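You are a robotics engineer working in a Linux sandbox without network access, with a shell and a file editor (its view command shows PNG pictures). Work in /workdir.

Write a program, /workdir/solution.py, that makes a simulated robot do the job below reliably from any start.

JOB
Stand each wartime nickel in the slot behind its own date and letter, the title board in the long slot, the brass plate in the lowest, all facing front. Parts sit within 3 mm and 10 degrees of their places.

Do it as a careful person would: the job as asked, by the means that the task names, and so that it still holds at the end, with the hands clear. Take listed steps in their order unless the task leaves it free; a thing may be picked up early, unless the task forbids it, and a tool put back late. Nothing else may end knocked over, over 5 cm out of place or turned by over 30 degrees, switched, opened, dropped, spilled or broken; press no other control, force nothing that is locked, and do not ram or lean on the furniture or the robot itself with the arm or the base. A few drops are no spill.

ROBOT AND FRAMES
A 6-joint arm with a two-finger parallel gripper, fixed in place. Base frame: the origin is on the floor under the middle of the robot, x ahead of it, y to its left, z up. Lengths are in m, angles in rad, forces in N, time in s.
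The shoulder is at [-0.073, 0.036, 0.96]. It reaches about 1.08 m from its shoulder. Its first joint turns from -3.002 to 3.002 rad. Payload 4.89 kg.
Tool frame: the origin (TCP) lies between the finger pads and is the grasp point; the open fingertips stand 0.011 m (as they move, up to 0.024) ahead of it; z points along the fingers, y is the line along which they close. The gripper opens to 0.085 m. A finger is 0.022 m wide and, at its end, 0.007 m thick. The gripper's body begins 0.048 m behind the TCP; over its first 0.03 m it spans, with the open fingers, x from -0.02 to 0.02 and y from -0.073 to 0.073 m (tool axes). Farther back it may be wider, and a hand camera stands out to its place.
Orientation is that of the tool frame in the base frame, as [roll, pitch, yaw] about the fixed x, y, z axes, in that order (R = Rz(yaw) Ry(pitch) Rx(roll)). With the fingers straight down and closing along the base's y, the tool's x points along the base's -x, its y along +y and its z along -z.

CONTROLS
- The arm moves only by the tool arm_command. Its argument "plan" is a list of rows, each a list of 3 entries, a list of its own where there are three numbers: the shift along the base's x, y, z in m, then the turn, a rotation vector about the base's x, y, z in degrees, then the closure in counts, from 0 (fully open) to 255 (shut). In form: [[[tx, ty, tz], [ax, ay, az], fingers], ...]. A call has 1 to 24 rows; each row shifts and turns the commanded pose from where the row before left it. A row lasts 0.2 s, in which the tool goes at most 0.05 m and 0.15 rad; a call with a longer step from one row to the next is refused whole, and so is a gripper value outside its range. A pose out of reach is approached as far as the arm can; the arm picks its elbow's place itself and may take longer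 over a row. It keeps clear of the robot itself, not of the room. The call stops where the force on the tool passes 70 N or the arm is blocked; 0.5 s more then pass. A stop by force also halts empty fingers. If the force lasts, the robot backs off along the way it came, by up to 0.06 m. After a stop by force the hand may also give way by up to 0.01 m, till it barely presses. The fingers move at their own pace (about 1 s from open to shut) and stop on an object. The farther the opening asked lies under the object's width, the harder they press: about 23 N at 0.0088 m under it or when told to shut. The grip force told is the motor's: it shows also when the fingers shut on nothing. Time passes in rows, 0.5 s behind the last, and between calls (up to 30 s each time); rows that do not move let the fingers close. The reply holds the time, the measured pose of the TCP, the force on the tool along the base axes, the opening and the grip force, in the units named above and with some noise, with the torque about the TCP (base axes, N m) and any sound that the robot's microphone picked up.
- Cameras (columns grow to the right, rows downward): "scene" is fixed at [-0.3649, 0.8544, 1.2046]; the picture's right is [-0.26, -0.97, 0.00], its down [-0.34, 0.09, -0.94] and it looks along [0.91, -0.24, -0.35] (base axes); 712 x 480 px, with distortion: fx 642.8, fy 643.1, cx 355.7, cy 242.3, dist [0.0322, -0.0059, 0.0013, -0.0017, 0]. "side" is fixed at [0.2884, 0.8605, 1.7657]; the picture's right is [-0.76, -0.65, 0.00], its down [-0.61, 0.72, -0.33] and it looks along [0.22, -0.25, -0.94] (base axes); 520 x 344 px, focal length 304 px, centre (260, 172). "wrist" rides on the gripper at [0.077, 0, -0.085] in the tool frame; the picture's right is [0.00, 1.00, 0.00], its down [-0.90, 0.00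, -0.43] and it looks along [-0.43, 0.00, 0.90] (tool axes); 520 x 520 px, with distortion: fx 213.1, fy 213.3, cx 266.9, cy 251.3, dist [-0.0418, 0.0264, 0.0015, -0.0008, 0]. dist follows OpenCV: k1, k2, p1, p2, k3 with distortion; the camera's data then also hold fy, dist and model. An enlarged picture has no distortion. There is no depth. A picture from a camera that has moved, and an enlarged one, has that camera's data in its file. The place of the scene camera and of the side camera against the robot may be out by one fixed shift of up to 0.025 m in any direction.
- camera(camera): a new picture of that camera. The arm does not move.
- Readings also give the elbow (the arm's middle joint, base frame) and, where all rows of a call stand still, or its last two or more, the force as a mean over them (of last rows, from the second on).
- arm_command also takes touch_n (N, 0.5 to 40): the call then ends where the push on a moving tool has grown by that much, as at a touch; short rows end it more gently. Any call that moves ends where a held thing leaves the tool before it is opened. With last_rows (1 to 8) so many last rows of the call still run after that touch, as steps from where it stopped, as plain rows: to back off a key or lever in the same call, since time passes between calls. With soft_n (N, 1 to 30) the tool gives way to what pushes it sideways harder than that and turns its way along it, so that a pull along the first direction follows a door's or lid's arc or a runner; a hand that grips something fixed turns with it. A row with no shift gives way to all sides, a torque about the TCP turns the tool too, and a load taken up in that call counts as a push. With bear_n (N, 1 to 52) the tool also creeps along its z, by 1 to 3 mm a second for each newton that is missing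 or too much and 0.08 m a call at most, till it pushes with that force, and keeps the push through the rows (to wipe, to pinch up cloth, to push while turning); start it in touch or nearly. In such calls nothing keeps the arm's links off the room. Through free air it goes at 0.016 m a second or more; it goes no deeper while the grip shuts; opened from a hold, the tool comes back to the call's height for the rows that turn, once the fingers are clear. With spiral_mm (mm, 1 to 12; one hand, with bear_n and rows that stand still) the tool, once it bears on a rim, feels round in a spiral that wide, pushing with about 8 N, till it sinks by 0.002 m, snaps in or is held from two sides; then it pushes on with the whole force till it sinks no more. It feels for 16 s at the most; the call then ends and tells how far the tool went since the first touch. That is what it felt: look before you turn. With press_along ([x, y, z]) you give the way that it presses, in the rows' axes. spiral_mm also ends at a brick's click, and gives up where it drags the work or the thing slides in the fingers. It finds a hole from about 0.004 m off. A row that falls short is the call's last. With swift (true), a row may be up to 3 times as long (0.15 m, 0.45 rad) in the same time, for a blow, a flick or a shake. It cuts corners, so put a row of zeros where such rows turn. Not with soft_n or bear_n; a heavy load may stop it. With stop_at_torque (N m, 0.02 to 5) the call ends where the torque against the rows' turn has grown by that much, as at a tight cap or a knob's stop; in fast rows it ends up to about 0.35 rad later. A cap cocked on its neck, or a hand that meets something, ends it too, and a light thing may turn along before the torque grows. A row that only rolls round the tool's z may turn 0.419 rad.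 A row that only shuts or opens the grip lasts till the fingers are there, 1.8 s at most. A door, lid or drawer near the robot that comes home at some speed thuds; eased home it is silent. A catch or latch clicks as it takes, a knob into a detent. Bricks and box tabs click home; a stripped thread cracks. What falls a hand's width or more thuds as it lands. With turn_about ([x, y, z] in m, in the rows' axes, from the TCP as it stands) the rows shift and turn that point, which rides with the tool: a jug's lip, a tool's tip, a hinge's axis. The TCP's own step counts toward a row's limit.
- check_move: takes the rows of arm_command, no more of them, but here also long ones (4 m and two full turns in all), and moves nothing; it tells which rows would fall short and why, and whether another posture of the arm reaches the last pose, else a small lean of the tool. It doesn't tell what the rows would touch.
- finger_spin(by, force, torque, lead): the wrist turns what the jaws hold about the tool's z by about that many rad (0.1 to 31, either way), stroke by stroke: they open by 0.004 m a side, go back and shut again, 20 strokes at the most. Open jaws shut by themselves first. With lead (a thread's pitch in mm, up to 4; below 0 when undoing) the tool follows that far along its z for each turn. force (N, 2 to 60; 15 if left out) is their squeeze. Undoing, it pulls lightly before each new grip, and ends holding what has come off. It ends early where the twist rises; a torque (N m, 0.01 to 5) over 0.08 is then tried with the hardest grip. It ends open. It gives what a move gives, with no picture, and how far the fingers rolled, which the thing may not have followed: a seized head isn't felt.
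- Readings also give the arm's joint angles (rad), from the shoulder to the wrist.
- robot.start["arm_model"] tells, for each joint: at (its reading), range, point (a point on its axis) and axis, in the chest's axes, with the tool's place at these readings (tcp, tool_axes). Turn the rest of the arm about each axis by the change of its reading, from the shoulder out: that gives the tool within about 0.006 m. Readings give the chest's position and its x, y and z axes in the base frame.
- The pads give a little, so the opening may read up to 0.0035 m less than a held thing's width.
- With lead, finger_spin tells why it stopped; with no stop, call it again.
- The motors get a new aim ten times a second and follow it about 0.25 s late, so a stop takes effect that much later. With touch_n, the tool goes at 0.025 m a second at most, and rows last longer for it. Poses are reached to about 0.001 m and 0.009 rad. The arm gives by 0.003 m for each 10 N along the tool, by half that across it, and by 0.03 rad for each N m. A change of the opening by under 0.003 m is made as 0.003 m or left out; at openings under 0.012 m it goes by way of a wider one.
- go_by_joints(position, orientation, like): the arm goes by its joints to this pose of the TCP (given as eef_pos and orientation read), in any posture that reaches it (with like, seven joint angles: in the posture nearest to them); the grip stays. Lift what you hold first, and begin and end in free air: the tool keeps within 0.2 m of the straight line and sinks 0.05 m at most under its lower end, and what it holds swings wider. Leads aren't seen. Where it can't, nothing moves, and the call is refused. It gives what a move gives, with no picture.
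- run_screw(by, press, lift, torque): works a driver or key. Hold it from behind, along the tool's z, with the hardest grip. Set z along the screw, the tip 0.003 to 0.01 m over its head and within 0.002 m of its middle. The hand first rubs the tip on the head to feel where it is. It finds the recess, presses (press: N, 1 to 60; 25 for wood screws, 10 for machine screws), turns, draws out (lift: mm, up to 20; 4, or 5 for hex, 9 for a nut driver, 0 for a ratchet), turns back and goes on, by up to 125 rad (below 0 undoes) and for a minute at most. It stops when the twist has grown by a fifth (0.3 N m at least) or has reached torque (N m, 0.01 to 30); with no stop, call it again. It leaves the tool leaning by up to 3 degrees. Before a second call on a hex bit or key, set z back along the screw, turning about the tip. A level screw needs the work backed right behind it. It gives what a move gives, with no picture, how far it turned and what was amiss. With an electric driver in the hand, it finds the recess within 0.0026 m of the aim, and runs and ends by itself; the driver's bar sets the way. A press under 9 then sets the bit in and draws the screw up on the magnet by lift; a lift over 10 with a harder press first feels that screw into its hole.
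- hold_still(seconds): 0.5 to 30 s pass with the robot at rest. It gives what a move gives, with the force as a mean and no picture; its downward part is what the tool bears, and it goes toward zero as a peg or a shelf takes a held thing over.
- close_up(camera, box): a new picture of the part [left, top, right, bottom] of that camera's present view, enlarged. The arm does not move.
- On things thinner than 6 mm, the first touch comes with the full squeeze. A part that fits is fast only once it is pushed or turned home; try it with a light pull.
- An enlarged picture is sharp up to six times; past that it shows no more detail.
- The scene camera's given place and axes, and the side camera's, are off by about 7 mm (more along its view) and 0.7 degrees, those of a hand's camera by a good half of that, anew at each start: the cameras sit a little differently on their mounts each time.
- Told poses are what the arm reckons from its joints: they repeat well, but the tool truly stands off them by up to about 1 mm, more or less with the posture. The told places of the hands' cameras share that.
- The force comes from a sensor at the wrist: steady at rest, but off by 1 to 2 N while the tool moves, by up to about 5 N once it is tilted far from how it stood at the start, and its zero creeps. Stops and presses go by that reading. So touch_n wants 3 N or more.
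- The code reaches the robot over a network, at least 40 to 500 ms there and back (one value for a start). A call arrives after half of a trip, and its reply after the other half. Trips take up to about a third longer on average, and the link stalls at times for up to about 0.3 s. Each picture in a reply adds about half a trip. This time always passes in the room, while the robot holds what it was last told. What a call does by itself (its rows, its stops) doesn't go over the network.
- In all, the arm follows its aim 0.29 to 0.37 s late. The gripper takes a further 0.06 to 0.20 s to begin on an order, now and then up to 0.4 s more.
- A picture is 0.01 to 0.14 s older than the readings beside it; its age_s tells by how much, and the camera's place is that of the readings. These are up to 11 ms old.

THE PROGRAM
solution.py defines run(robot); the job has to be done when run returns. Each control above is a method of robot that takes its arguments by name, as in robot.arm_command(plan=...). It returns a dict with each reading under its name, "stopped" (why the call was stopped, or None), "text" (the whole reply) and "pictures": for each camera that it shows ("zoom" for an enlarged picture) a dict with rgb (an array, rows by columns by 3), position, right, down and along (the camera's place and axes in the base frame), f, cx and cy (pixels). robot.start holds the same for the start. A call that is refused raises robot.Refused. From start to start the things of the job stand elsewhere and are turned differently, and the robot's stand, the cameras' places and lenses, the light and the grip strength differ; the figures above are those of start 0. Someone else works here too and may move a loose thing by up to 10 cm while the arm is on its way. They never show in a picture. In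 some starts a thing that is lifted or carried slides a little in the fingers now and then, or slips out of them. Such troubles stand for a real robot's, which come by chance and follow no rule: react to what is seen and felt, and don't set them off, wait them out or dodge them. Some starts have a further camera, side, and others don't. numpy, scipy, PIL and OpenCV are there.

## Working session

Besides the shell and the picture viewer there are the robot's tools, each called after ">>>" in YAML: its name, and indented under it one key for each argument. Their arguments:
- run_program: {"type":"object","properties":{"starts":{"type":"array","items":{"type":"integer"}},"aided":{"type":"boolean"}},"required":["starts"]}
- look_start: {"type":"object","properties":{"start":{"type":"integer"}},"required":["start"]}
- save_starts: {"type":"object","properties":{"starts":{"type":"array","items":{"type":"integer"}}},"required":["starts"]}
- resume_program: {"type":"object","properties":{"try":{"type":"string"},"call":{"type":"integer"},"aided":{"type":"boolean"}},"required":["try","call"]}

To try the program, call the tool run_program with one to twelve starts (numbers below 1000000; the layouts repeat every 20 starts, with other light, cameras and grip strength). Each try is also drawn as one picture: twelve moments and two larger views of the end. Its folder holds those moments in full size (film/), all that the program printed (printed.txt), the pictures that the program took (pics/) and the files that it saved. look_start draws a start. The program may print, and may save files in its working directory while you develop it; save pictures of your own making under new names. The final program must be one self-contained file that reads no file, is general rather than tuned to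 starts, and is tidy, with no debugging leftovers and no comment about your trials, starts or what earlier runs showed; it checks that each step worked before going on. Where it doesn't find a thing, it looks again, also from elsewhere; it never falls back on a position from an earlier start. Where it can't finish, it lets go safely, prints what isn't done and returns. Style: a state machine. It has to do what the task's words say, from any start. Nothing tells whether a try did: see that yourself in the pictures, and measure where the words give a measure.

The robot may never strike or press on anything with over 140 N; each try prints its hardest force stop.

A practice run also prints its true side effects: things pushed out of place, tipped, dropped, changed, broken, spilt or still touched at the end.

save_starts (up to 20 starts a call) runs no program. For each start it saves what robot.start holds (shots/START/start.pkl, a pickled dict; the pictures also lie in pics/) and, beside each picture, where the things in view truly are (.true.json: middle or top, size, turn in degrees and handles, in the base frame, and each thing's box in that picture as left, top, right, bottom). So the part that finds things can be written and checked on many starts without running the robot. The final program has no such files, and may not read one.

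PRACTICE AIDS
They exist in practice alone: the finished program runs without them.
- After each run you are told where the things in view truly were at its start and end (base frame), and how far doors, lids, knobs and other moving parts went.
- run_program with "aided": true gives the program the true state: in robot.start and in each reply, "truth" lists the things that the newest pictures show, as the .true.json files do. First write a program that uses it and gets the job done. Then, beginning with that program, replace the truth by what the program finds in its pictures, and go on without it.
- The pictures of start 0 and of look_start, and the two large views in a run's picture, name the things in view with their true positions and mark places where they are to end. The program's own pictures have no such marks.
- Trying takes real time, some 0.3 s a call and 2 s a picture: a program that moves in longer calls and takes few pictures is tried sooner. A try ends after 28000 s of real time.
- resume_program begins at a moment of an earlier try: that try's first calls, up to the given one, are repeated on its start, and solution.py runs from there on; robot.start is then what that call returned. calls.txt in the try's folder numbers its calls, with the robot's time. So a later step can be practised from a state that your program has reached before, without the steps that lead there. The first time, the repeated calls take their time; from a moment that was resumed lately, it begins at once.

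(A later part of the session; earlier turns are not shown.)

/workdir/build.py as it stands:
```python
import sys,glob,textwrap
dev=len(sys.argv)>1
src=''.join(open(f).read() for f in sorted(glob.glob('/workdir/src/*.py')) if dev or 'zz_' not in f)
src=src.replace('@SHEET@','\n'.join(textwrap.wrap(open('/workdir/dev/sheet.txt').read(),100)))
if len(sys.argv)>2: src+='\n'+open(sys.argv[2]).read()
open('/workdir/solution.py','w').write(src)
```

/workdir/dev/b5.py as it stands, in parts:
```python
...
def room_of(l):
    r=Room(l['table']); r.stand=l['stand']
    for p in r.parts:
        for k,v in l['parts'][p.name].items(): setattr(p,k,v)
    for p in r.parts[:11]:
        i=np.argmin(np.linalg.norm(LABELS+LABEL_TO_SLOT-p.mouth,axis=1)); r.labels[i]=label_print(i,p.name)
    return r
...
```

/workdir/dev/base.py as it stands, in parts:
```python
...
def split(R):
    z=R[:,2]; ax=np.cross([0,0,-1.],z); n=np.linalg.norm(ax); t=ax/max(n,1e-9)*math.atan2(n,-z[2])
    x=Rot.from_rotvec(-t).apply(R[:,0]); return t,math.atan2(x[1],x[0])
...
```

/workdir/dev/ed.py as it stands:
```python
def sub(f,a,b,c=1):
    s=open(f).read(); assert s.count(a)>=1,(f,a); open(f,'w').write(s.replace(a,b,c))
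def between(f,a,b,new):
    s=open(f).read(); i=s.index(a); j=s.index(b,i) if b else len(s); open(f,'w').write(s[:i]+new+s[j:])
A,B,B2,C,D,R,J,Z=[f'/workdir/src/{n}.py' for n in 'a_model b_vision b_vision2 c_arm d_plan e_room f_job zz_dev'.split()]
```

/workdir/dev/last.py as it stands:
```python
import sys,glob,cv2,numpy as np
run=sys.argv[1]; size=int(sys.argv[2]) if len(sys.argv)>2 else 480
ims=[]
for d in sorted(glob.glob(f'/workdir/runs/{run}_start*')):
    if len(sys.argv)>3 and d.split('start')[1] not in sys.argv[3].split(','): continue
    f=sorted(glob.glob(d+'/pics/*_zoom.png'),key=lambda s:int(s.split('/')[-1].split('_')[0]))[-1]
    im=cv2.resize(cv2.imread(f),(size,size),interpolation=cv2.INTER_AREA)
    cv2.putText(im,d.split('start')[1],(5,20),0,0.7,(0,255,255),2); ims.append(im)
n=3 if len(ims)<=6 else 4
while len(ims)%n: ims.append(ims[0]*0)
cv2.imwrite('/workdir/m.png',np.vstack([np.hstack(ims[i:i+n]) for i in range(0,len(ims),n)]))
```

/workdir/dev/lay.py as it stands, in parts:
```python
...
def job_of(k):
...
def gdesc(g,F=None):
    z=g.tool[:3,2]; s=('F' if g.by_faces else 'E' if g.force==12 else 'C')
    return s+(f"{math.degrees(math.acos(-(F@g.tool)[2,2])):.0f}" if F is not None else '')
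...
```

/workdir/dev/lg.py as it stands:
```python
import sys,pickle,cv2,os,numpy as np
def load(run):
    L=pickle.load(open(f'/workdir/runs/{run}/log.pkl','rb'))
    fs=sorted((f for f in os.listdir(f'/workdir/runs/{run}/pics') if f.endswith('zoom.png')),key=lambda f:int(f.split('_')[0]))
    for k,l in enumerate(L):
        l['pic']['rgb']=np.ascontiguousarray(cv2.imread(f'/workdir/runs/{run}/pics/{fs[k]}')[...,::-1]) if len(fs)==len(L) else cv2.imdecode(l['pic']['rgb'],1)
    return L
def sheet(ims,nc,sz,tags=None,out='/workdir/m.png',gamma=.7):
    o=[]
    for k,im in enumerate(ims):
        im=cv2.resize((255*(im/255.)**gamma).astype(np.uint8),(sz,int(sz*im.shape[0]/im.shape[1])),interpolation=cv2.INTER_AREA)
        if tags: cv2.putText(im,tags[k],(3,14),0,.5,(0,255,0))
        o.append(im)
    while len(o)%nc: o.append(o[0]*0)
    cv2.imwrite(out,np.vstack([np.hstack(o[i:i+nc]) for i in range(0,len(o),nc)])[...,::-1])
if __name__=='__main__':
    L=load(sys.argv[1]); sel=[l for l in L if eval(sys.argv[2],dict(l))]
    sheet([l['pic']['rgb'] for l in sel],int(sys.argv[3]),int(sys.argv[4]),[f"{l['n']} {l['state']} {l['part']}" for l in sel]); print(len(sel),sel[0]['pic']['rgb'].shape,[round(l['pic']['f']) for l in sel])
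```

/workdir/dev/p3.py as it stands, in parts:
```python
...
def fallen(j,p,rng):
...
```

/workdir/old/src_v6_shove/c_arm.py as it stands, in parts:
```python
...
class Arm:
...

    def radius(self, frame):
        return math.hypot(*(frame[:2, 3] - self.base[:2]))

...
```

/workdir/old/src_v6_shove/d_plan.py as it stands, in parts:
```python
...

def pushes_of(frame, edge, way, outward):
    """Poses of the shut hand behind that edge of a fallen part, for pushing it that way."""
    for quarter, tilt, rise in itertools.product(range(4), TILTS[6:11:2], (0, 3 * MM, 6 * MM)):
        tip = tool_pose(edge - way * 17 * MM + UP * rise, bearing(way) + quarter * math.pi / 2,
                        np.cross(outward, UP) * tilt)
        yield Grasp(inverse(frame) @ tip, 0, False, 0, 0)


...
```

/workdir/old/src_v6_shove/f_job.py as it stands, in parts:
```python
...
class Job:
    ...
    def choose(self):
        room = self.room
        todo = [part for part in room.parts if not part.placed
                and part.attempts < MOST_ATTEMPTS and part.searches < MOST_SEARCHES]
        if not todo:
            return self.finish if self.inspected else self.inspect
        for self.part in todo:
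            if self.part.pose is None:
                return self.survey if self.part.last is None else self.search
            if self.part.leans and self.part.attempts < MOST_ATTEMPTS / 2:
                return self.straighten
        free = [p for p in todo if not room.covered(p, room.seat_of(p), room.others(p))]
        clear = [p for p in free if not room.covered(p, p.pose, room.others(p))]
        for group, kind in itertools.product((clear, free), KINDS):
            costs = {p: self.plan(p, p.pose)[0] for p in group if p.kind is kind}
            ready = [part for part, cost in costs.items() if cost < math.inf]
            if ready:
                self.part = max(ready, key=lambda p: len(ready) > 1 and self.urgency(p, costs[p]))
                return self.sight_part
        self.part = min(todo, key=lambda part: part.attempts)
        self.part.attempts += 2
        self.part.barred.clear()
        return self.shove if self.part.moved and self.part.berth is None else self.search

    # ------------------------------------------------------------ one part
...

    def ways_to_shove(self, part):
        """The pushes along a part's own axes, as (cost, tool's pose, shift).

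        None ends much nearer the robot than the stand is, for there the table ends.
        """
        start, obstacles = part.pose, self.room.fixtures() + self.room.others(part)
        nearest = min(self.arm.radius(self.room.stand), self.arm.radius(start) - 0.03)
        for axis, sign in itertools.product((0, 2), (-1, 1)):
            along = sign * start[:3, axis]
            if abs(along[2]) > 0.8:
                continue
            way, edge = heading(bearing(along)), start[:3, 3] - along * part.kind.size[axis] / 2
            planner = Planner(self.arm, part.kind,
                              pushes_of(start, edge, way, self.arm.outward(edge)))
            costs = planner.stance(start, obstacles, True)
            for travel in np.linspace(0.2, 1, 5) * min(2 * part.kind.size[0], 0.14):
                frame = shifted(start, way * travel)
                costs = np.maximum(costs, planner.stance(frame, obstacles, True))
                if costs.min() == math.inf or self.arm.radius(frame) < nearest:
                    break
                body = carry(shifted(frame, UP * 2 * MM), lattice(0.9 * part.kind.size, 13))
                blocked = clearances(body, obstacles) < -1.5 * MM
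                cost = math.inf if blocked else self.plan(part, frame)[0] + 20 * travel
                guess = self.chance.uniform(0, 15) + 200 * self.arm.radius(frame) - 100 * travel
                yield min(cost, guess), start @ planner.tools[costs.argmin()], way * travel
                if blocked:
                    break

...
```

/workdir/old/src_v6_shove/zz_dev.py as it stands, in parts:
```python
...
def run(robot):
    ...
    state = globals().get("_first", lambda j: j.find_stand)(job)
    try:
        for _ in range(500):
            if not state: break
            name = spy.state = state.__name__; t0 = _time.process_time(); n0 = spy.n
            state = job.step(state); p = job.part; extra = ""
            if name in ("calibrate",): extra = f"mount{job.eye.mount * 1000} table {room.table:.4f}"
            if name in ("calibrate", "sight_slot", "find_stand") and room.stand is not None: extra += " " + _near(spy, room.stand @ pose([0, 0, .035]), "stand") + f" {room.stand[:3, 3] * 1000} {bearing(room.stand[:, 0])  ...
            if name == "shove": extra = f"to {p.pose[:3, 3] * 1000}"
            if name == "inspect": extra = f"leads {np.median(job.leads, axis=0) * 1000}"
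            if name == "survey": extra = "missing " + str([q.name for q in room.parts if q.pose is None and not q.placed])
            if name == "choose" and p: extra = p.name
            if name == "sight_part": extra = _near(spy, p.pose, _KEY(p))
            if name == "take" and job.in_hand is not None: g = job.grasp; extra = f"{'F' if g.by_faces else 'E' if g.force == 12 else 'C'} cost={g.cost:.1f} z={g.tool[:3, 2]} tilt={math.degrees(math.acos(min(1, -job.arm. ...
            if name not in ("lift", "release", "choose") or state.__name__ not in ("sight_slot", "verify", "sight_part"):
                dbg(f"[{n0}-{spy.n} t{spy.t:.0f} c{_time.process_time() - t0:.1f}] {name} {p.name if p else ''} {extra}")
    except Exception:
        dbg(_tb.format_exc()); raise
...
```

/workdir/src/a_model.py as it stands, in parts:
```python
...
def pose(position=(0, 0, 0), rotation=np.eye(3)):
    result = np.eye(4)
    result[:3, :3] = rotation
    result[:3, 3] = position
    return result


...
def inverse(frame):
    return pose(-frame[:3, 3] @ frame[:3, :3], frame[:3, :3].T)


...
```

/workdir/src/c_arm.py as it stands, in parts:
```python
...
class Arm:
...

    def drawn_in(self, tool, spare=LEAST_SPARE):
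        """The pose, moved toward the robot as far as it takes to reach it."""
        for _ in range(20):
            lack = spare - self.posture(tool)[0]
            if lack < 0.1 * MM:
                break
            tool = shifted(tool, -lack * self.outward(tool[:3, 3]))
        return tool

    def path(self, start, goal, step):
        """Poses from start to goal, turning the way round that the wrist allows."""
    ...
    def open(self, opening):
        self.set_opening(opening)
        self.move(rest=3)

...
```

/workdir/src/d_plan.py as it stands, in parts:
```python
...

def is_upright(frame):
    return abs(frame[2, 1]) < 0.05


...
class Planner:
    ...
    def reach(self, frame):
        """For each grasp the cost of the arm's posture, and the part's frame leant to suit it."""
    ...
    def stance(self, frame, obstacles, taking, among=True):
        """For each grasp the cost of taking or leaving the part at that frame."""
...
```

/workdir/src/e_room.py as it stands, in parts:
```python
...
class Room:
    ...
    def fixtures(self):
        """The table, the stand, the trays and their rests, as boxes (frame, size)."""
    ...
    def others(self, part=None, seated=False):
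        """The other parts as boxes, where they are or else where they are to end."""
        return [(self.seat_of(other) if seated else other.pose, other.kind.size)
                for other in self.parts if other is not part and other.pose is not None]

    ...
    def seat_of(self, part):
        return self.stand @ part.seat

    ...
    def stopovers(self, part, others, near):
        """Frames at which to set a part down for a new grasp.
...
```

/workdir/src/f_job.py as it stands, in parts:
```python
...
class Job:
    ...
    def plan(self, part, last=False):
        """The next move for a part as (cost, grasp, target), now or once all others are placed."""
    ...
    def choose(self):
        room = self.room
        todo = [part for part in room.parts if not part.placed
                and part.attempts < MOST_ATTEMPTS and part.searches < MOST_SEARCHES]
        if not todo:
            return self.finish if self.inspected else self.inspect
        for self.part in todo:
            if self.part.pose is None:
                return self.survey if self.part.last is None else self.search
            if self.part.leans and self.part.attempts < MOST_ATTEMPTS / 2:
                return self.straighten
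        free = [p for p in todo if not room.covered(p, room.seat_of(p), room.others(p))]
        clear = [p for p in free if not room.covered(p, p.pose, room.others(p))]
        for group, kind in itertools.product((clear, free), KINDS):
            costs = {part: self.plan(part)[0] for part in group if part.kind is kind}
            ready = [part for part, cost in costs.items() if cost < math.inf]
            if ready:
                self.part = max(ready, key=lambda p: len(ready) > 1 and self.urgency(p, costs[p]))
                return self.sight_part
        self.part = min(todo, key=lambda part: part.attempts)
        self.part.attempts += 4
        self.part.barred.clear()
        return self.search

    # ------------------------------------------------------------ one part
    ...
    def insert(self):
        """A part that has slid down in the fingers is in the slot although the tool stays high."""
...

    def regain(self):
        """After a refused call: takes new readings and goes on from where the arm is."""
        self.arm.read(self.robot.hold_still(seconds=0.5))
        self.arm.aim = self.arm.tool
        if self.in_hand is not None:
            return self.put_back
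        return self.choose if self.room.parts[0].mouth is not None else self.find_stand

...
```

View /workdir/m2.png

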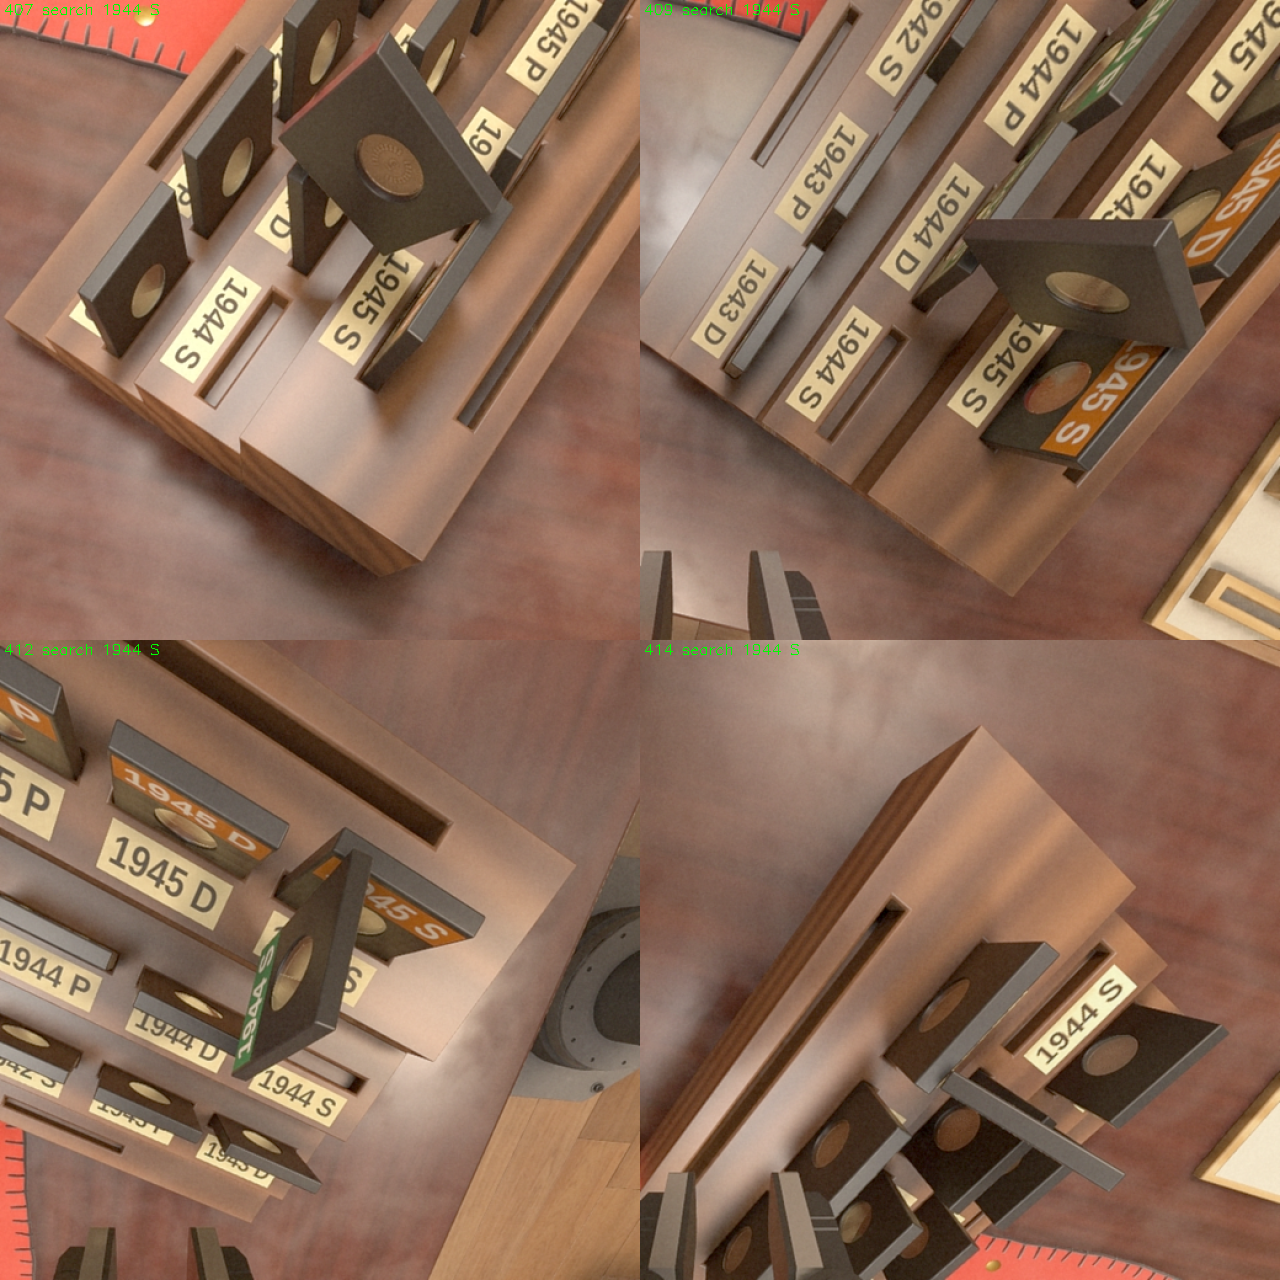

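View /workdir/m.png

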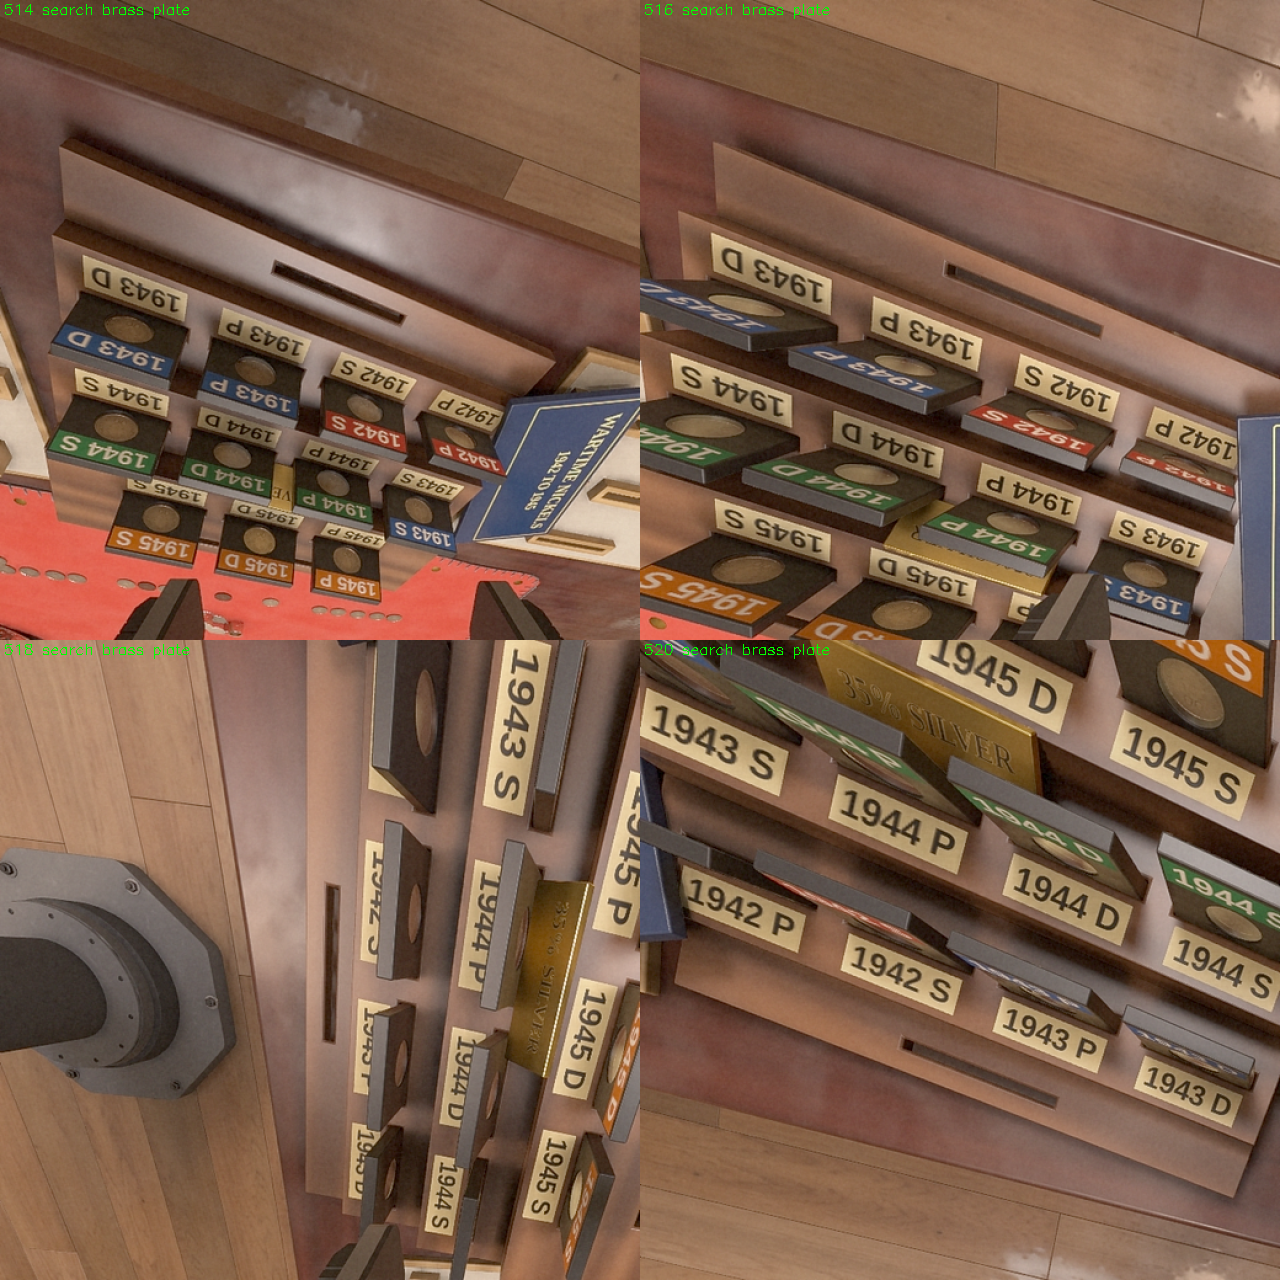

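```bash
cd /workdir && cat dev/b5.py dev/lay.py dev/p3.py; cat > /tmp/t1.py <<'E'
import sys; sys.path[:0]=['/workdir','/workdir/dev']
from lg import *
ims=[];tags=[]
for run,n in (('018_start63',442),('018_start74',605),('018_start71',396),('017_start53',396)):
    L=[l for l in load(run) if l['n']>=n][:2]
    ims+=[l['pic']['rgb'] for l in L]; tags+=[f"{run} {l['n']}" for l in L]
sheet(ims,4,420,tags)
E
python3 /tmp/t1.py
```

```text
# replay the searches and verifications of logged runs with the present code
import sys,time; sys.path[:0]=['/workdir','/workdir/dev']
from lg import *
import solution as S
from solution import *
np.set_printoptions(precision=1,suppress=True,linewidth=200)
def room_of(l):
    r=Room(l['table']); r.stand=l['stand']
    for p in r.parts:
        for k,v in l['parts'][p.name].items(): setattr(p,k,v)
    for p in r.parts[:11]:
        i=np.argmin(np.linalg.norm(LABELS+LABEL_TO_SLOT-p.mouth,axis=1)); r.labels[i]=label_print(i,p.name)
    return r
def near(ls,F,p):
    T=[t for l in ls for t in l['truth'] or [] if ('holder' if p.kind is HOLDER else p.name) in t['name']]
    if not T: return ''
    t=min(T,key=lambda t:np.linalg.norm(t['centre']-F[:3,3]))
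    return f"err{(F[:3,3]-t['centre'])@F[:3,:3]*1000} yaw{(bearing(F[:,0])/DEG-t['yaw']+180)%360-180:.0f} tilt{math.degrees(math.acos(min(1,F[2,2]))):.0f}/{t['tilt']}"
fo=S.fit_outline
def fo2(ev,kind,g):
    F,sc=fo(ev,kind,g); print(f"   [outline {sc:.2f} tint {np.array([e.tint(F,Wireframe(kind)) for e in ev])}]",end=' '); return F,sc
S.fit_outline=fo2
if __name__=='__main__':
  for run in sys.argv[2:]:
    L=load(run); i=0
    while i<len(L):
        l=L[i]; j=i+1
        while j<len(L) and (L[j]['state'],L[j]['part'])==(l['state'],l['part']) and L[j]['n']-L[j-1]['n']<=4 and j-i<4: j+=1
        ls=L[i:j]; i=j
        if not eval(sys.argv[1],dict(l)): continue
        r=room_of(l); p=r.named[l['part']]; V=[View(m['pic'],m['mount']) for m in ls]
        if l['state']=='verify':
            np0=r.note_part; out=[]
            def npart(p,F,v): q=np0(p,F,v); d=inverse(r.seat_of(q))@F; out.append(f"placed={q.placed} seen{len(v)} {d[:3,3]*1000} {turn_between(np.eye(4),d)/DEG} {near(ls,F,p)}"); return q
            r.note_part=npart
            for k in range(len(V)):
                r.note_stand(V[k],False)
                if r.note_slotted(V[:k+1],p): break
            print(run[2:],l['n'],'verify',p.name,k+1,*out)
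        if l['state']=='sight_part':
            ok=r.note_resting(V[0],p); print(run[2:],l['n'],'sight',p.name,ok and near(ls,p.pose,p))
        if l['state']=='search' and len(V)==4:
            spot=np.mean([v.on_level(v.eye+np.linalg.inv(v.matrix[:,:3])@[260,260,1],.785) for v in V],0)
            f=r.by_lettering(V,p) or r.by_outline(V,p,spot); print(run[2:],l['n'],'search',p.name,f and (len(f[1]),near(ls,f[0],p)))
import sys,pickle,time,copy; sys.path.insert(0,'/workdir')
import solution as S
from solution import *
import kin
np.set_printoptions(precision=2,suppress=True,linewidth=200)
class R: 
    Refused=KeyboardInterrupt
    def __init__(s,k): s.start=pickle.load(open(f'/workdir/shots/{k}/start.pkl','rb'))
LEFT={"1944 D":(-80,-134),"1942 S":(0,-134),"1945 D":(80,-134),"1943 D":(-80,-68),"1945 S":(0,-68),"1943 S":(80,-68)}
RIGHT={"1945 P":(-80,-134),"1943 P":(0,-134),"1944 S":(80,-134),"1942 P":(-80,-68),"1944 P":(0,-68)}
_P={}
_Pl=S.Planner
def _mk(arm,kind,g):
    if g.__name__!="grasps_of": return _Pl(arm,kind,g)
    if kind not in _P: _P[kind]=_Pl(arm,kind,g)
    p=copy.copy(_P[kind]); p.arm=arm; return p
S.Planner=_mk
def job_of(k):
    j=Job(R(k)); r=j.room; T=kin.truth(k); f=lambda n:[t for t in T if n in t['name']]
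    st=f('stand')[0]; r.table=.76; r.stand=upright([*st['centre'][:2],.76],st['yaw']*DEG)
    P=r.named
    for i,d in enumerate(DATES): P[d].mouth=LABELS[i]+LABEL_TO_SLOT
    for name,arr in(('brass plate',LEFT),('title board',RIGHT)):
        t=f(name)
        if not t: print('missing',name); continue
        t=t[0]; F=upright(t['centre'],t['yaw']*DEG); P[name].pose=P[name].rest=F
        for d,(x,y) in arr.items():
            G=F@pose([x*MM,y*MM,0]); G[2,3]=.793
            h=min(f('holder'),key=lambda h:np.linalg.norm(h['centre']-G[:3,3]))
            if np.linalg.norm(h['centre']-G[:3,3])<.006: G=upright(h['centre'],h['yaw']*DEG)
            P[d].pose=P[d].rest=G
    return j
def gdesc(g,F=None):
    z=g.tool[:3,2]; s=('F' if g.by_faces else 'E' if g.force==12 else 'C')
    return s+(f"{math.degrees(math.acos(-(F@g.tool)[2,2])):.0f}" if F is not None else '')
def simulate(j,verbose=True):
    out=[]; tot=0
    for it in range(40):
        st=j.choose()
        if st.__name__!='sight_part': break
        p=j.part; cost,g,b=j.plan(p,p.pose); F=p.pose
        p.pose=b; p.berth=inverse(j.room.stand)@b if j.room.in_stand(b) else None; p.moved=True; p.placed=np.allclose(b,j.room.seat_of(p))
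        out.append(f"{p.name[2:6] if p.kind is HOLDER else p.name[:2]}:{gdesc(g,F)}>{gdesc(g,p.pose)[1:]}:{cost:.0f}{'' if p.placed else '*' if j.room.in_stand(b) else '^' if is_upright(b) else '_'}")
    return st.__name__,out
import sys; sys.path.insert(0,'/workdir/dev')
from lay import *
def fallen(j,p,rng):
    r=j.room; k=p.kind; obs=r.fixtures()+r.others(p); pts=lattice(k.size,13)
    for _ in range(300):
        mode=rng.choice(['flat','onrest','lean','lean2','far'])
        spin=rng.choice(k.spins+[np.eye(4)]*3); side=rng.choice([-1,1])
        yaw=rng.normal(0,.25) if mode!='far' else rng.uniform(0,6.3)
        tilt=dict(flat=90,onrest=90,far=90,lean=rng.uniform(60,80),lean2=rng.uniform(15,55))[mode]*DEG
        off=dict(flat=[rng.normal(0,.02),rng.normal(0,.04),0],onrest=[rng.normal(0,.008),rng.normal(0,.003),0],far=[0,0,0]).get(mode,[rng.normal(0,.01),rng.normal(0,.03),0])
        F=p.rest@pose(off)@turn(UP*yaw)@turn([side*tilt,0,0])@spin
        if mode=='far': F[:2,3]+=(r.stand@p.seat-p.rest)[:2,3]*rng.uniform(0,1)+rng.normal(0,.02,2)
        F[2,3]=.92
        for step in (.002,.0002):
            while clearances(carry(shifted(F,-UP*step),pts),obs)>0: F=shifted(F,-UP*step)
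        P=carry(F,pts); c=clearances(P[:,None],obs)<.0012
        T=P[c][:,:2].astype(np.float32)
        if len(T)<3: continue
        if cv2.pointPolygonTest(cv2.convexHull(T),tuple(map(float,F[:2,3])),True)>.002 and P[:,2].min()<.84: return mode,F
    return None,None
rng=np.random.default_rng(int(sys.argv[2])); names=eval(sys.argv[3])
for it in range(int(sys.argv[1])):
    k=int(rng.integers(20)); j=job_of(k); r=j.room
    if any(p.pose is None for p in r.parts): continue
    order=sorted(r.parts[:11],key=lambda p:p.mouth[1])+r.parts[11:]
    n=int(rng.choice(names)); p=order[n]
    for o in order[:n]: o.pose=r.stand@o.seat; o.berth=o.seat; o.placed=o.moved=True
    mode,F=fallen(j,p,rng)
    if F is None: continue
    p.pose=F; p.moved=True; t=time.time()
    st,out=simulate(j); tag=p.name[2:6] if p.kind is HOLDER else p.name[:2]
    d=F[:3,3]-j.arm.base
    print(it,'OK ' if st=='inspect' else 'BAD',k,p.name[:6],mode,f"r{math.hypot(*d[:2]):.2f} z{F[2,3]:.3f} up{-F[2,1]:.1f} top{(j.arm.outward(F[:3,3])@F[:3,2]):.1f} {time.time()-t:.0f}s",[f"{i}|{o[len(tag)+1:]}" for i,o in enumerate(out) if o.startswith(tag)],flush=True)
```

View /workdir/m.png

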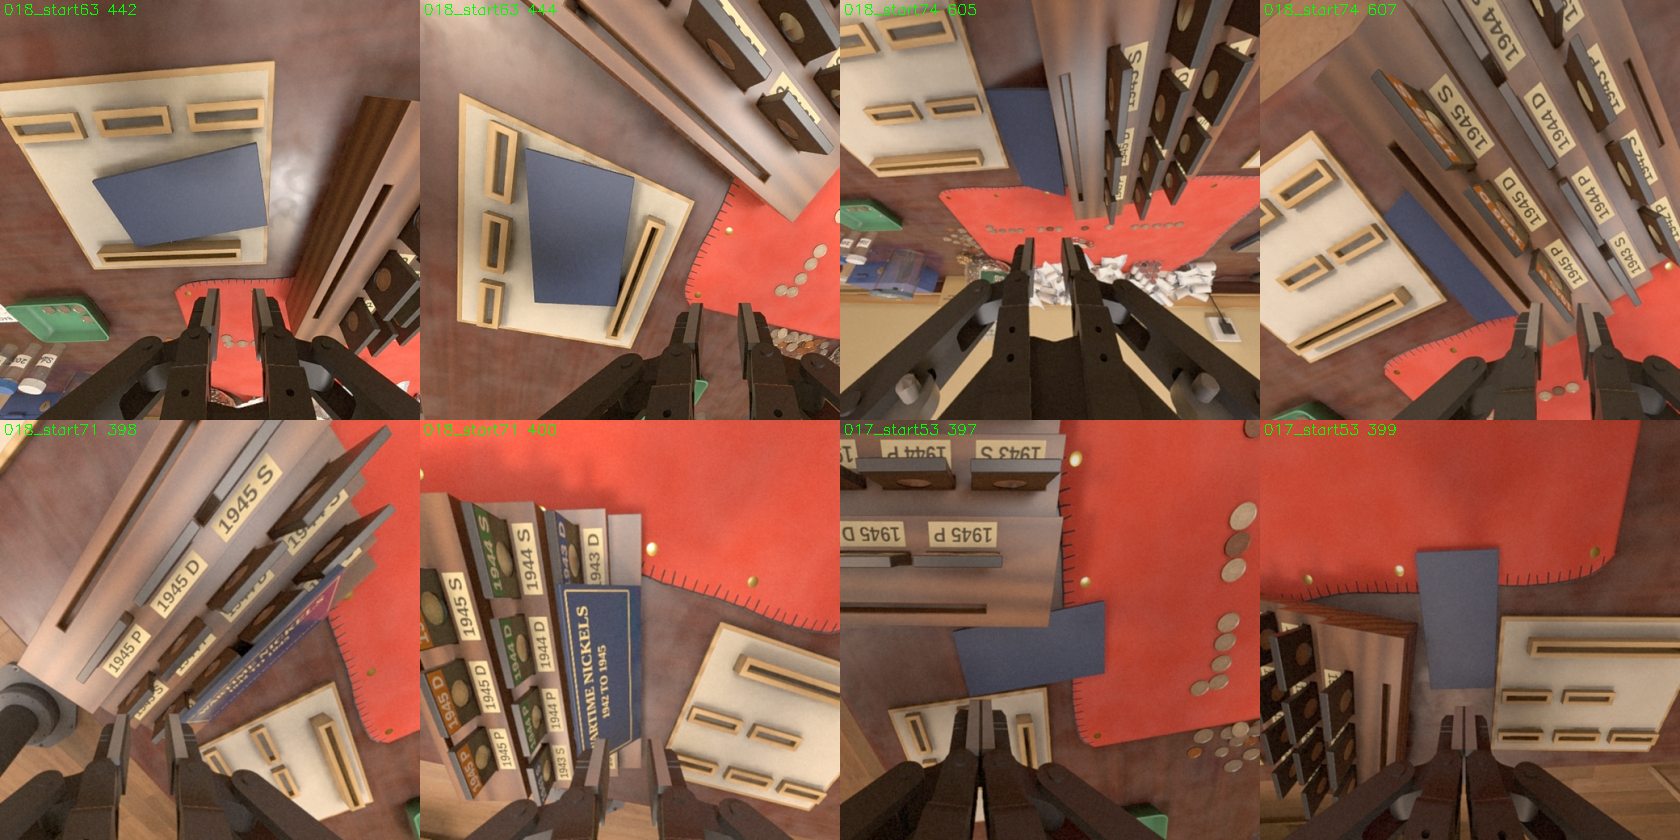

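```bash
cd /workdir && cat > dev/fallen.py <<'E'
# collect real fallen poses (confirmed by truth) from logs -> dev/fallen.pkl
import sys,glob,pickle,numpy as np
out=[]
for d in sorted(glob.glob('/workdir/runs/01[2-9]_start*')+glob.glob('/workdir/runs/02*_start*')):
    try: L=pickle.load(open(d+'/log.pkl','rb'))
    except Exception: continue
    seen=[]
    for i,l in enumerate(L):
        for name,p in l['parts'].items():
            if not p.get('moved') or p['berth'] is not None or l['in_hand'] is not None and l['part']==name: continue
            F=p['pose'] if p['pose'] is not None else p['last']
            if F is None or any(n==name and np.linalg.norm(F[:3,3]-G[:3,3])<.012 for n,G in seen): continue
            key=name if name[0] in 'tb' else 'holder'
            T=[t for m in L[max(i-3,0):i+2] for t in m['truth'] or [] if key in t['name'] and np.linalg.norm(F[:3,3]-t['centre'])<.006]
            if not T or abs(F[2,1])<.12: continue
            seen.append((name,F)); m={k:v for k,v in l.items() if k not in('pic','truth')}
            out.append((d.split('/')[-1],l['n'],name,F,m))
pickle.dump(out,open('/workdir/dev/fallen.pkl','wb')); print(len(out),sum(o[2][0]=='t' for o in out),sum(o[2][0]=='b' for o in out))
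E
python3 dev/fallen.py; cat > dev/cover.py <<'E'
import sys,pickle,time; sys.path[:0]=['/workdir','/workdir/dev']
from lay import *
from b5 import room_of
sel=sys.argv[1]; ok=tot=0
for run,n,name,F,l in pickle.load(open('/workdir/dev/fallen.pkl','rb')):
    if not eval(sel): continue
    j=job_of(int(run.split('start')[1])%20); j.room=r=room_of(l); p=r.named[name]; p.pose=F; t=time.time()
    pl=j.planners[p.kind]; obs=r.fixtures()+r.others(p); take=pl.stance(F,obs,True); free=pl.stance(F,obs[:1],True)
    cost,g,b=j.plan(p,F); tot+=1; ok+=cost<np.inf; d=F[:3,3]-j.arm.base
    if len(sys.argv)>2 or cost==np.inf: print(run,n,name[:6],f"r{math.hypot(*d[:2]):.2f} z{F[2,3]:.3f} slope{math.degrees(math.acos(abs(F[2,1]))):.0f} x{math.degrees(math.asin(abs(F[2,0]))):.0f} inS{(inverse(r.stand)@F)[:2,3].round(2)} free{np.isfinite(free).sum()} take{np.isfinite(take).sum()} cost{cost:.0f}",gdesc(g,F) if cost<np.inf else '',f"{time.time()-t:.1f}s",flush=True)
print(ok,'of',tot)
E
OMP_NUM_THREADS=1 python3 dev/cover.py "name[0]=='t'" v; OMP_NUM_THREADS=1 python3 dev/cover.py "name[0]!='t'"
```

```text
49 20 9Traceback (most recent call last):
  File "/workdir/dev/cover.py", line 9, in <module>
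    cost,g,b=j.plan(p,F); tot+=1; ok+=cost<np.inf; d=F[:3,3]-j.arm.base
             ~~~~~~^^^^^
  File "/workdir/solution.py", line 1634, in plan
    others = room.others(part, seated=last)
  File "/workdir/solution.py", line 1205, in others
    return [(self.seat_of(other) if seated else other.pose, other.kind.size)
                                    ^^^^^^
ValueError: The truth value of an array with more than one element is ambiguous. Use a.any() or a.all()
Traceback (most recent call last):
  File "/workdir/dev/cover.py", line 9, in <module>
    cost,g,b=j.plan(p,F); tot+=1; ok+=cost<np.inf; d=F[:3,3]-j.arm.base
             ~~~~~~^^^^^
  File "/workdir/solution.py", line 1634, in plan
    others = room.others(part, seated=last)
  File "/workdir/solution.py", line 1205, in others
    return [(self.seat_of(other) if seated else other.pose, other.kind.size)
                                    ^^^^^^
ValueError: The truth value of an array with more than one element is ambiguous. Use a.any() or a.all()
```

```bash
cd /workdir && cp old/src_v6_shove/*.py src/ && python3 build.py dev; OMP_NUM_THREADS=1 python3 dev/cover.py "name[0]=='t'" v; OMP_NUM_THREADS=1 python3 dev/cover.py "name[0]!='t'"
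```

```text
015_start1 329 title  r0.87 z0.779 slope21 x0 inS[0.3 0.1] free2 take0 costinf  0.4s
015_start12 791 title  r0.70 z0.778 slope1 x1 inS[ 0.3 -0. ] free50 take25 cost23 C46 0.5s
015_start12 810 title  r0.69 z0.779 slope0 x0 inS[ 0.3 -0.1] free50 take49 cost20 C45 0.5s
015_start2 524 title  r0.88 z0.786 slope23 x0 inS[0.3 0.1] free32 take0 costinf  0.5s
015_start7 360 title  r0.83 z0.768 slope4 x0 inS[0.2 0.1] free21 take13 cost25 C38 0.6s
017_start53 405 title  r0.76 z0.764 slope1 x1 inS[-0.1  0.1] free17 take0 costinf  0.4s
018_start60 503 title  r0.86 z0.787 slope7 x3 inS[-0.2 -0. ] free15 take0 costinf  0.4s
018_start63 452 title  r0.85 z0.780 slope7 x1 inS[0.  0.2] free33 take0 costinf  0.4s
018_start63 578 title  r0.80 z0.779 slope1 x0 inS[0.1 0.2] free45 take8 costinf  0.3s
018_start63 600 title  r0.79 z0.780 slope1 x1 inS[0.1 0.2] free45 take19 costinf  0.4s
018_start63 639 title  r0.76 z0.778 slope1 x1 inS[0.1 0.2] free50 take42 costinf  0.3s
018_start63 678 title  r0.67 z0.763 slope13 x8 inS[0.2 0.2] free0 take0 costinf  0.4s
018_start64 336 title  r0.88 z0.817 slope37 x28 inS[-0.   0.1] free115 take6 cost23 C36 0.5s
018_start66 802 title  r0.76 z0.782 slope0 x0 inS[0.1 0.3] free41 take41 cost22 C45 0.3s
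018_start71 413 title  r0.80 z0.809 slope46 x0 inS[-0.  -0.1] free115 take6 cost28 C56 0.4s
018_start71 450 title  r0.81 z0.782 slope27 x1 inS[-0.  -0.1] free0 take0 costinf  0.4s
018_start71 481 title  r0.79 z0.783 slope28 x1 inS[-0.  -0.1] free0 take0 costinf  0.4s
018_start71 511 title  r0.76 z0.785 slope28 x2 inS[-0.1 -0.1] free9 take0 costinf  0.4s
018_start74 615 title  r0.77 z0.780 slope26 x0 inS[-0.   0.1] free0 take0 costinf  0.4s
018_start74 851 title  r0.74 z0.779 slope23 x0 inS[0.  0.1] free3 take0 costinf  0.5s
6 of 20
014_start11 434 1945 S r0.85 z0.847 slope81 x0 inS[0.1 0.1] free186 take0 costinf  1.5s
015_start12 238 1945 S r1.02 z0.761 slope3 x0 inS[-0.5  0. ] free0 take0 costinf  1.4s
018_start70 338 1944 S r0.83 z0.822 slope40 x22 inS[ 0.1 -0. ] free204 take0 costinf  1.6s
26 of 29
```

```bash
cd /workdir && cat > /tmp/t2.py <<'E'
import sys,pickle,time; sys.path[:0]=['/workdir','/workdir/dev']
from lay import *
from b5 import room_of
for run,n,name,F,l in pickle.load(open('/workdir/dev/fallen.pkl','rb')):
    if (run,n)!=(sys.argv[1],int(sys.argv[2])): continue
    j=job_of(int(run.split('start')[1])%20); j.room=r=room_of(l); p=r.named[name]; p.pose=F
    pl=j.planners[p.kind]; oth=r.others(p); obs=r.fixtures()+oth
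    take=pl.stance(F,obs,True); T=[r.seat_of(p)]+r.stopovers(p,oth,j.arm.base)
    lv=np.array([pl.stance(t,obs,False) for t in T]); tk=np.array([pl.stance(t,obs,True) for t in T]); C=np.array([g.force==7 for g in pl.grasps])
    rc=np.array([pl.reach(t)[0] for t in T])
    for k,t in enumerate(T): print(k,(inverse(r.stand)@t)[:3,3],'x',(inverse(r.stand)@t)[:3,0],'y',(inverse(r.stand)@t)[:3,1],'leave',np.isfinite(lv[k]).sum(),'C',np.isfinite(lv[k][C]).sum(),'reachC',np.isfinite(rc[k][C]).sum(),'fromtake',np.isfinite(lv[k]+take).sum(),'take',np.isfinite(tk[k]).sum(),'toseat',np.isfinite(tk[k]+lv[0]).sum())
E
OMP_NUM_THREADS=1 python3 /tmp/t2.py 018_start63 639 | head -16
```

```text
0 [0.  0.1 0.1] x [1. 0. 0.] y [0. 1. 0.] leave 44 C 0 reachC 0 fromtake 0 take 44 toseat 44
1 [0.  0.1 0.1] x [1. 0. 0.] y [0. 1. 0.] leave 44 C 0 reachC 0 fromtake 0 take 44 toseat 44
2 [0.  0.1 0.1] x [-1. -0. -0.] y [-0. -1. -0.] leave 44 C 0 reachC 0 fromtake 0 take 44 toseat 0
3 [0.  0.1 0.1] x [ 0. -0. -1.] y [0. 1. 0.] leave 68 C 24 reachC 24 fromtake 12 take 68 toseat 0
4 [0.  0.1 0.1] x [-0.  0.  1.] y [-0. -1.  0.] leave 68 C 24 reachC 24 fromtake 1 take 68 toseat 0
5 [0.  0.1 0.1] x [-1. -0. -0.] y [0. 1. 0.] leave 44 C 0 reachC 0 fromtake 0 take 44 toseat 0
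6 [0.  0.1 0.1] x [1. 0. 0.] y [-0. -1. -0.] leave 44 C 0 reachC 0 fromtake 0 take 44 toseat 0
7 [0.  0.1 0.1] x [-0.  0.  1.] y [0. 1. 0.] leave 68 C 24 reachC 24 fromtake 14 take 68 toseat 0
8 [0.  0.1 0.1] x [ 0.  0. -1.] y [-0. -1. -0.] leave 68 C 24 reachC 24 fromtake 0 take 68 toseat 0
9 [0.  0.1 0.1] x [1. 0. 0.] y [0. 1. 0.] leave 44 C 0 reachC 0 fromtake 0 take 44 toseat 44
10 [0.  0.1 0.1] x [-1. -0. -0.] y [-0. -1. -0.] leave 44 C 0 reachC 0 fromtake 0 take 44 toseat 0
11 [0.  0.1 0.1] x [ 0. -0. -1.] y [0. 1. 0.] leave 68 C 24 reachC 24 fromtake 12 take 68 toseat 0
12 [0.  0.1 0.1] x [-0.  0.  1.] y [-0. -1.  0.] leave 68 C 24 reachC 24 fromtake 1 take 68 toseat 0
13 [0.  0.1 0.1] x [-1. -0. -0.] y [0. 1. 0.] leave 44 C 0 reachC 0 fromtake 0 take 44 toseat 0
14 [0.  0.1 0.1] x [1. 0. 0.] y [-0. -1. -0.] leave 44 C 0 reachC 0 fromtake 0 take 44 toseat 0
15 [0.  0.1 0.1] x [-0.  0.  1.] y [0. 1. 0.] leave 68 C 24 reachC 24 fromtake 14 take 68 toseat 0
```

```bash
cd /workdir && cat >> /tmp/t2.py <<'E'
    ang=np.array([round(math.degrees(math.atan2(-g.tool[0,2],-g.tool[2,2]))) for g in pl.grasps]); Fc=pl.by_faces
    for k in (0,3,4,7,8): print(k,'ok',sorted(set(ang[Fc&np.isfinite(tk[k] if k else lv[k])])),'reach',sorted(set(ang[Fc&np.isfinite(rc[k])])))
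    print(sorted(set(ang[Fc])))
E
OMP_NUM_THREADS=1 python3 /tmp/t2.py 018_start63 639 | tail -6 | sed 's/np.int64//g; s/[()]//g'
```

```text
0 ok [-7, 0, 7, 15, 23, 30, 38, 45, 53, 60] reach [-7, 0, 7, 15, 23, 30, 38, 45, 53, 60]
3 ok [-90, -83, -75, -68, -60, -53, -45, -38, -30] reach [-90, -83, -75, -68, -60, -53, -45, -38, -30]
4 ok [30, 38, 45, 53, 60, 68, 75, 82, 90] reach [30, 38, 45, 53, 60, 68, 75, 82, 90]
7 ok [90, 98, 105, 112, 120, 128, 135, 142, 150] reach [90, 98, 105, 112, 120, 128, 135, 142, 150]
8 ok [-150, -143, -135, -128, -120, -113, -105, -98, -90] reach [-150, -143, -135, -128, -120, -113, -105, -98, -90]
[-172, -165, -158, -150, -143, -135, -128, -120, -113, -105, -98, -90, -83, -75, -68, -60, -53, -45, -38, -30, -23, -15, -7, 0, 7, 15, 23, 30, 38, 45, 53, 60, 68, 75, 82, 90, 98, 105, 112, 120, 128, 135, 142, 150, 158, 165, 172, 180]
```

```bash
cd /workdir && cat > /tmp/e1.py <<'E'
import sys; sys.path.insert(0,'/workdir/dev')
from ed import *
between(J,"    def ways_to_shove(","    def regain(","")
sub(J,"""        return self.shove if self.part.moved and self.part.berth is None else self.search
""","""        return self.search
""")
between(D,"def pushes_of(","def is_upright(","")
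between(C,"    def radius(","    def drawn_in(","")
sub(Z,"""            if name == "shove": extra = f"to {p.pose[:3, 3] * 1000}"
""","")
E
python3 /tmp/e1.py; diff old/src_v5/f_job.py src/f_job.py; python3 build.py dev
cat > dev/b6.py <<'E'
# all logged holder searches: outline score, darkness, error against truth
import sys,time,glob; sys.path[:0]=['/workdir','/workdir/dev']
from b5 import *
S.fit_outline=fo
def groups(run):
    L=load(run); i=0
    while i<len(L):
        l=L[i]; j=i+1
        while j<len(L) and (L[j]['state'],L[j]['part'])==(l['state'],l['part']) and L[j]['n']-L[j-1]['n']<=4 and j-i<4: j+=1
        ls=L[i:j]; i=j
        if l['state']=='search' and len(ls)==4: yield ls
if __name__=='__main__':
    out=[]
    for d in sorted(glob.glob('/workdir/runs/01[2-8]_start*')):
        run=d.split('/')[-1]
        try: G=list(groups(run))
        except Exception as e: continue
        for ls in G:
            for m in ls: m['pic']['rgb']=cv2.imencode('.png',m['pic']['rgb'])[1]
            out.append((run,ls))
    pickle.dump(out,open('/workdir/dev/searches.pkl','wb')); print(len(out),sum(o[1][0]['part'][0]=='1' for o in out))
E
OMP_NUM_THREADS=1 timeout 550 python3 dev/b6.py; ls -la dev/searches.pkl
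```

```text
240,241c240,244
<     def plan(self, part, last=False):
<         """The next move for a part as (cost, grasp, target), now or once all others are placed."""
---
>     def plan(self, part, frame, last=False):
>         """The next move for a part at that frame, or in hand, as (cost, grasp, target).
> 
>         With last, it is planned as though all the other parts were placed.
>         """
248c251
<             take = planner.stance(part.pose, obstacles, True,
---
>             take = planner.stance(frame, obstacles, True,
261c264
<         return min(self.plan(part, last=True)[0], 50) - cost - 10 * part.mouth[1]
---
>         return min(self.plan(part, part.pose, last=True)[0], 50) - cost - 10 * part.mouth[1]
277c280
<             costs = {part: self.plan(part)[0] for part in group if part.kind is kind}
---
>             costs = {p: self.plan(p, p.pose)[0] for p in group if p.kind is kind}
283c286
<         self.part.attempts += 4
---
>         self.part.attempts += 2
332c335
<         cost, self.grasp, _ = self.plan(part)
---
>         cost, self.grasp, _ = self.plan(part, part.pose)
363c366
<         cost, _, self.target = self.plan(self.part)
---
>         cost, _, self.target = self.plan(self.part, None)
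370c373
<                 cost, _, self.target = self.plan(self.part)
---
>                 cost, _, self.target = self.plan(self.part, None)
572 152
-rw-r--r-- 1 agent agent 884568785 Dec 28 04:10 dev/searches.pkl
```

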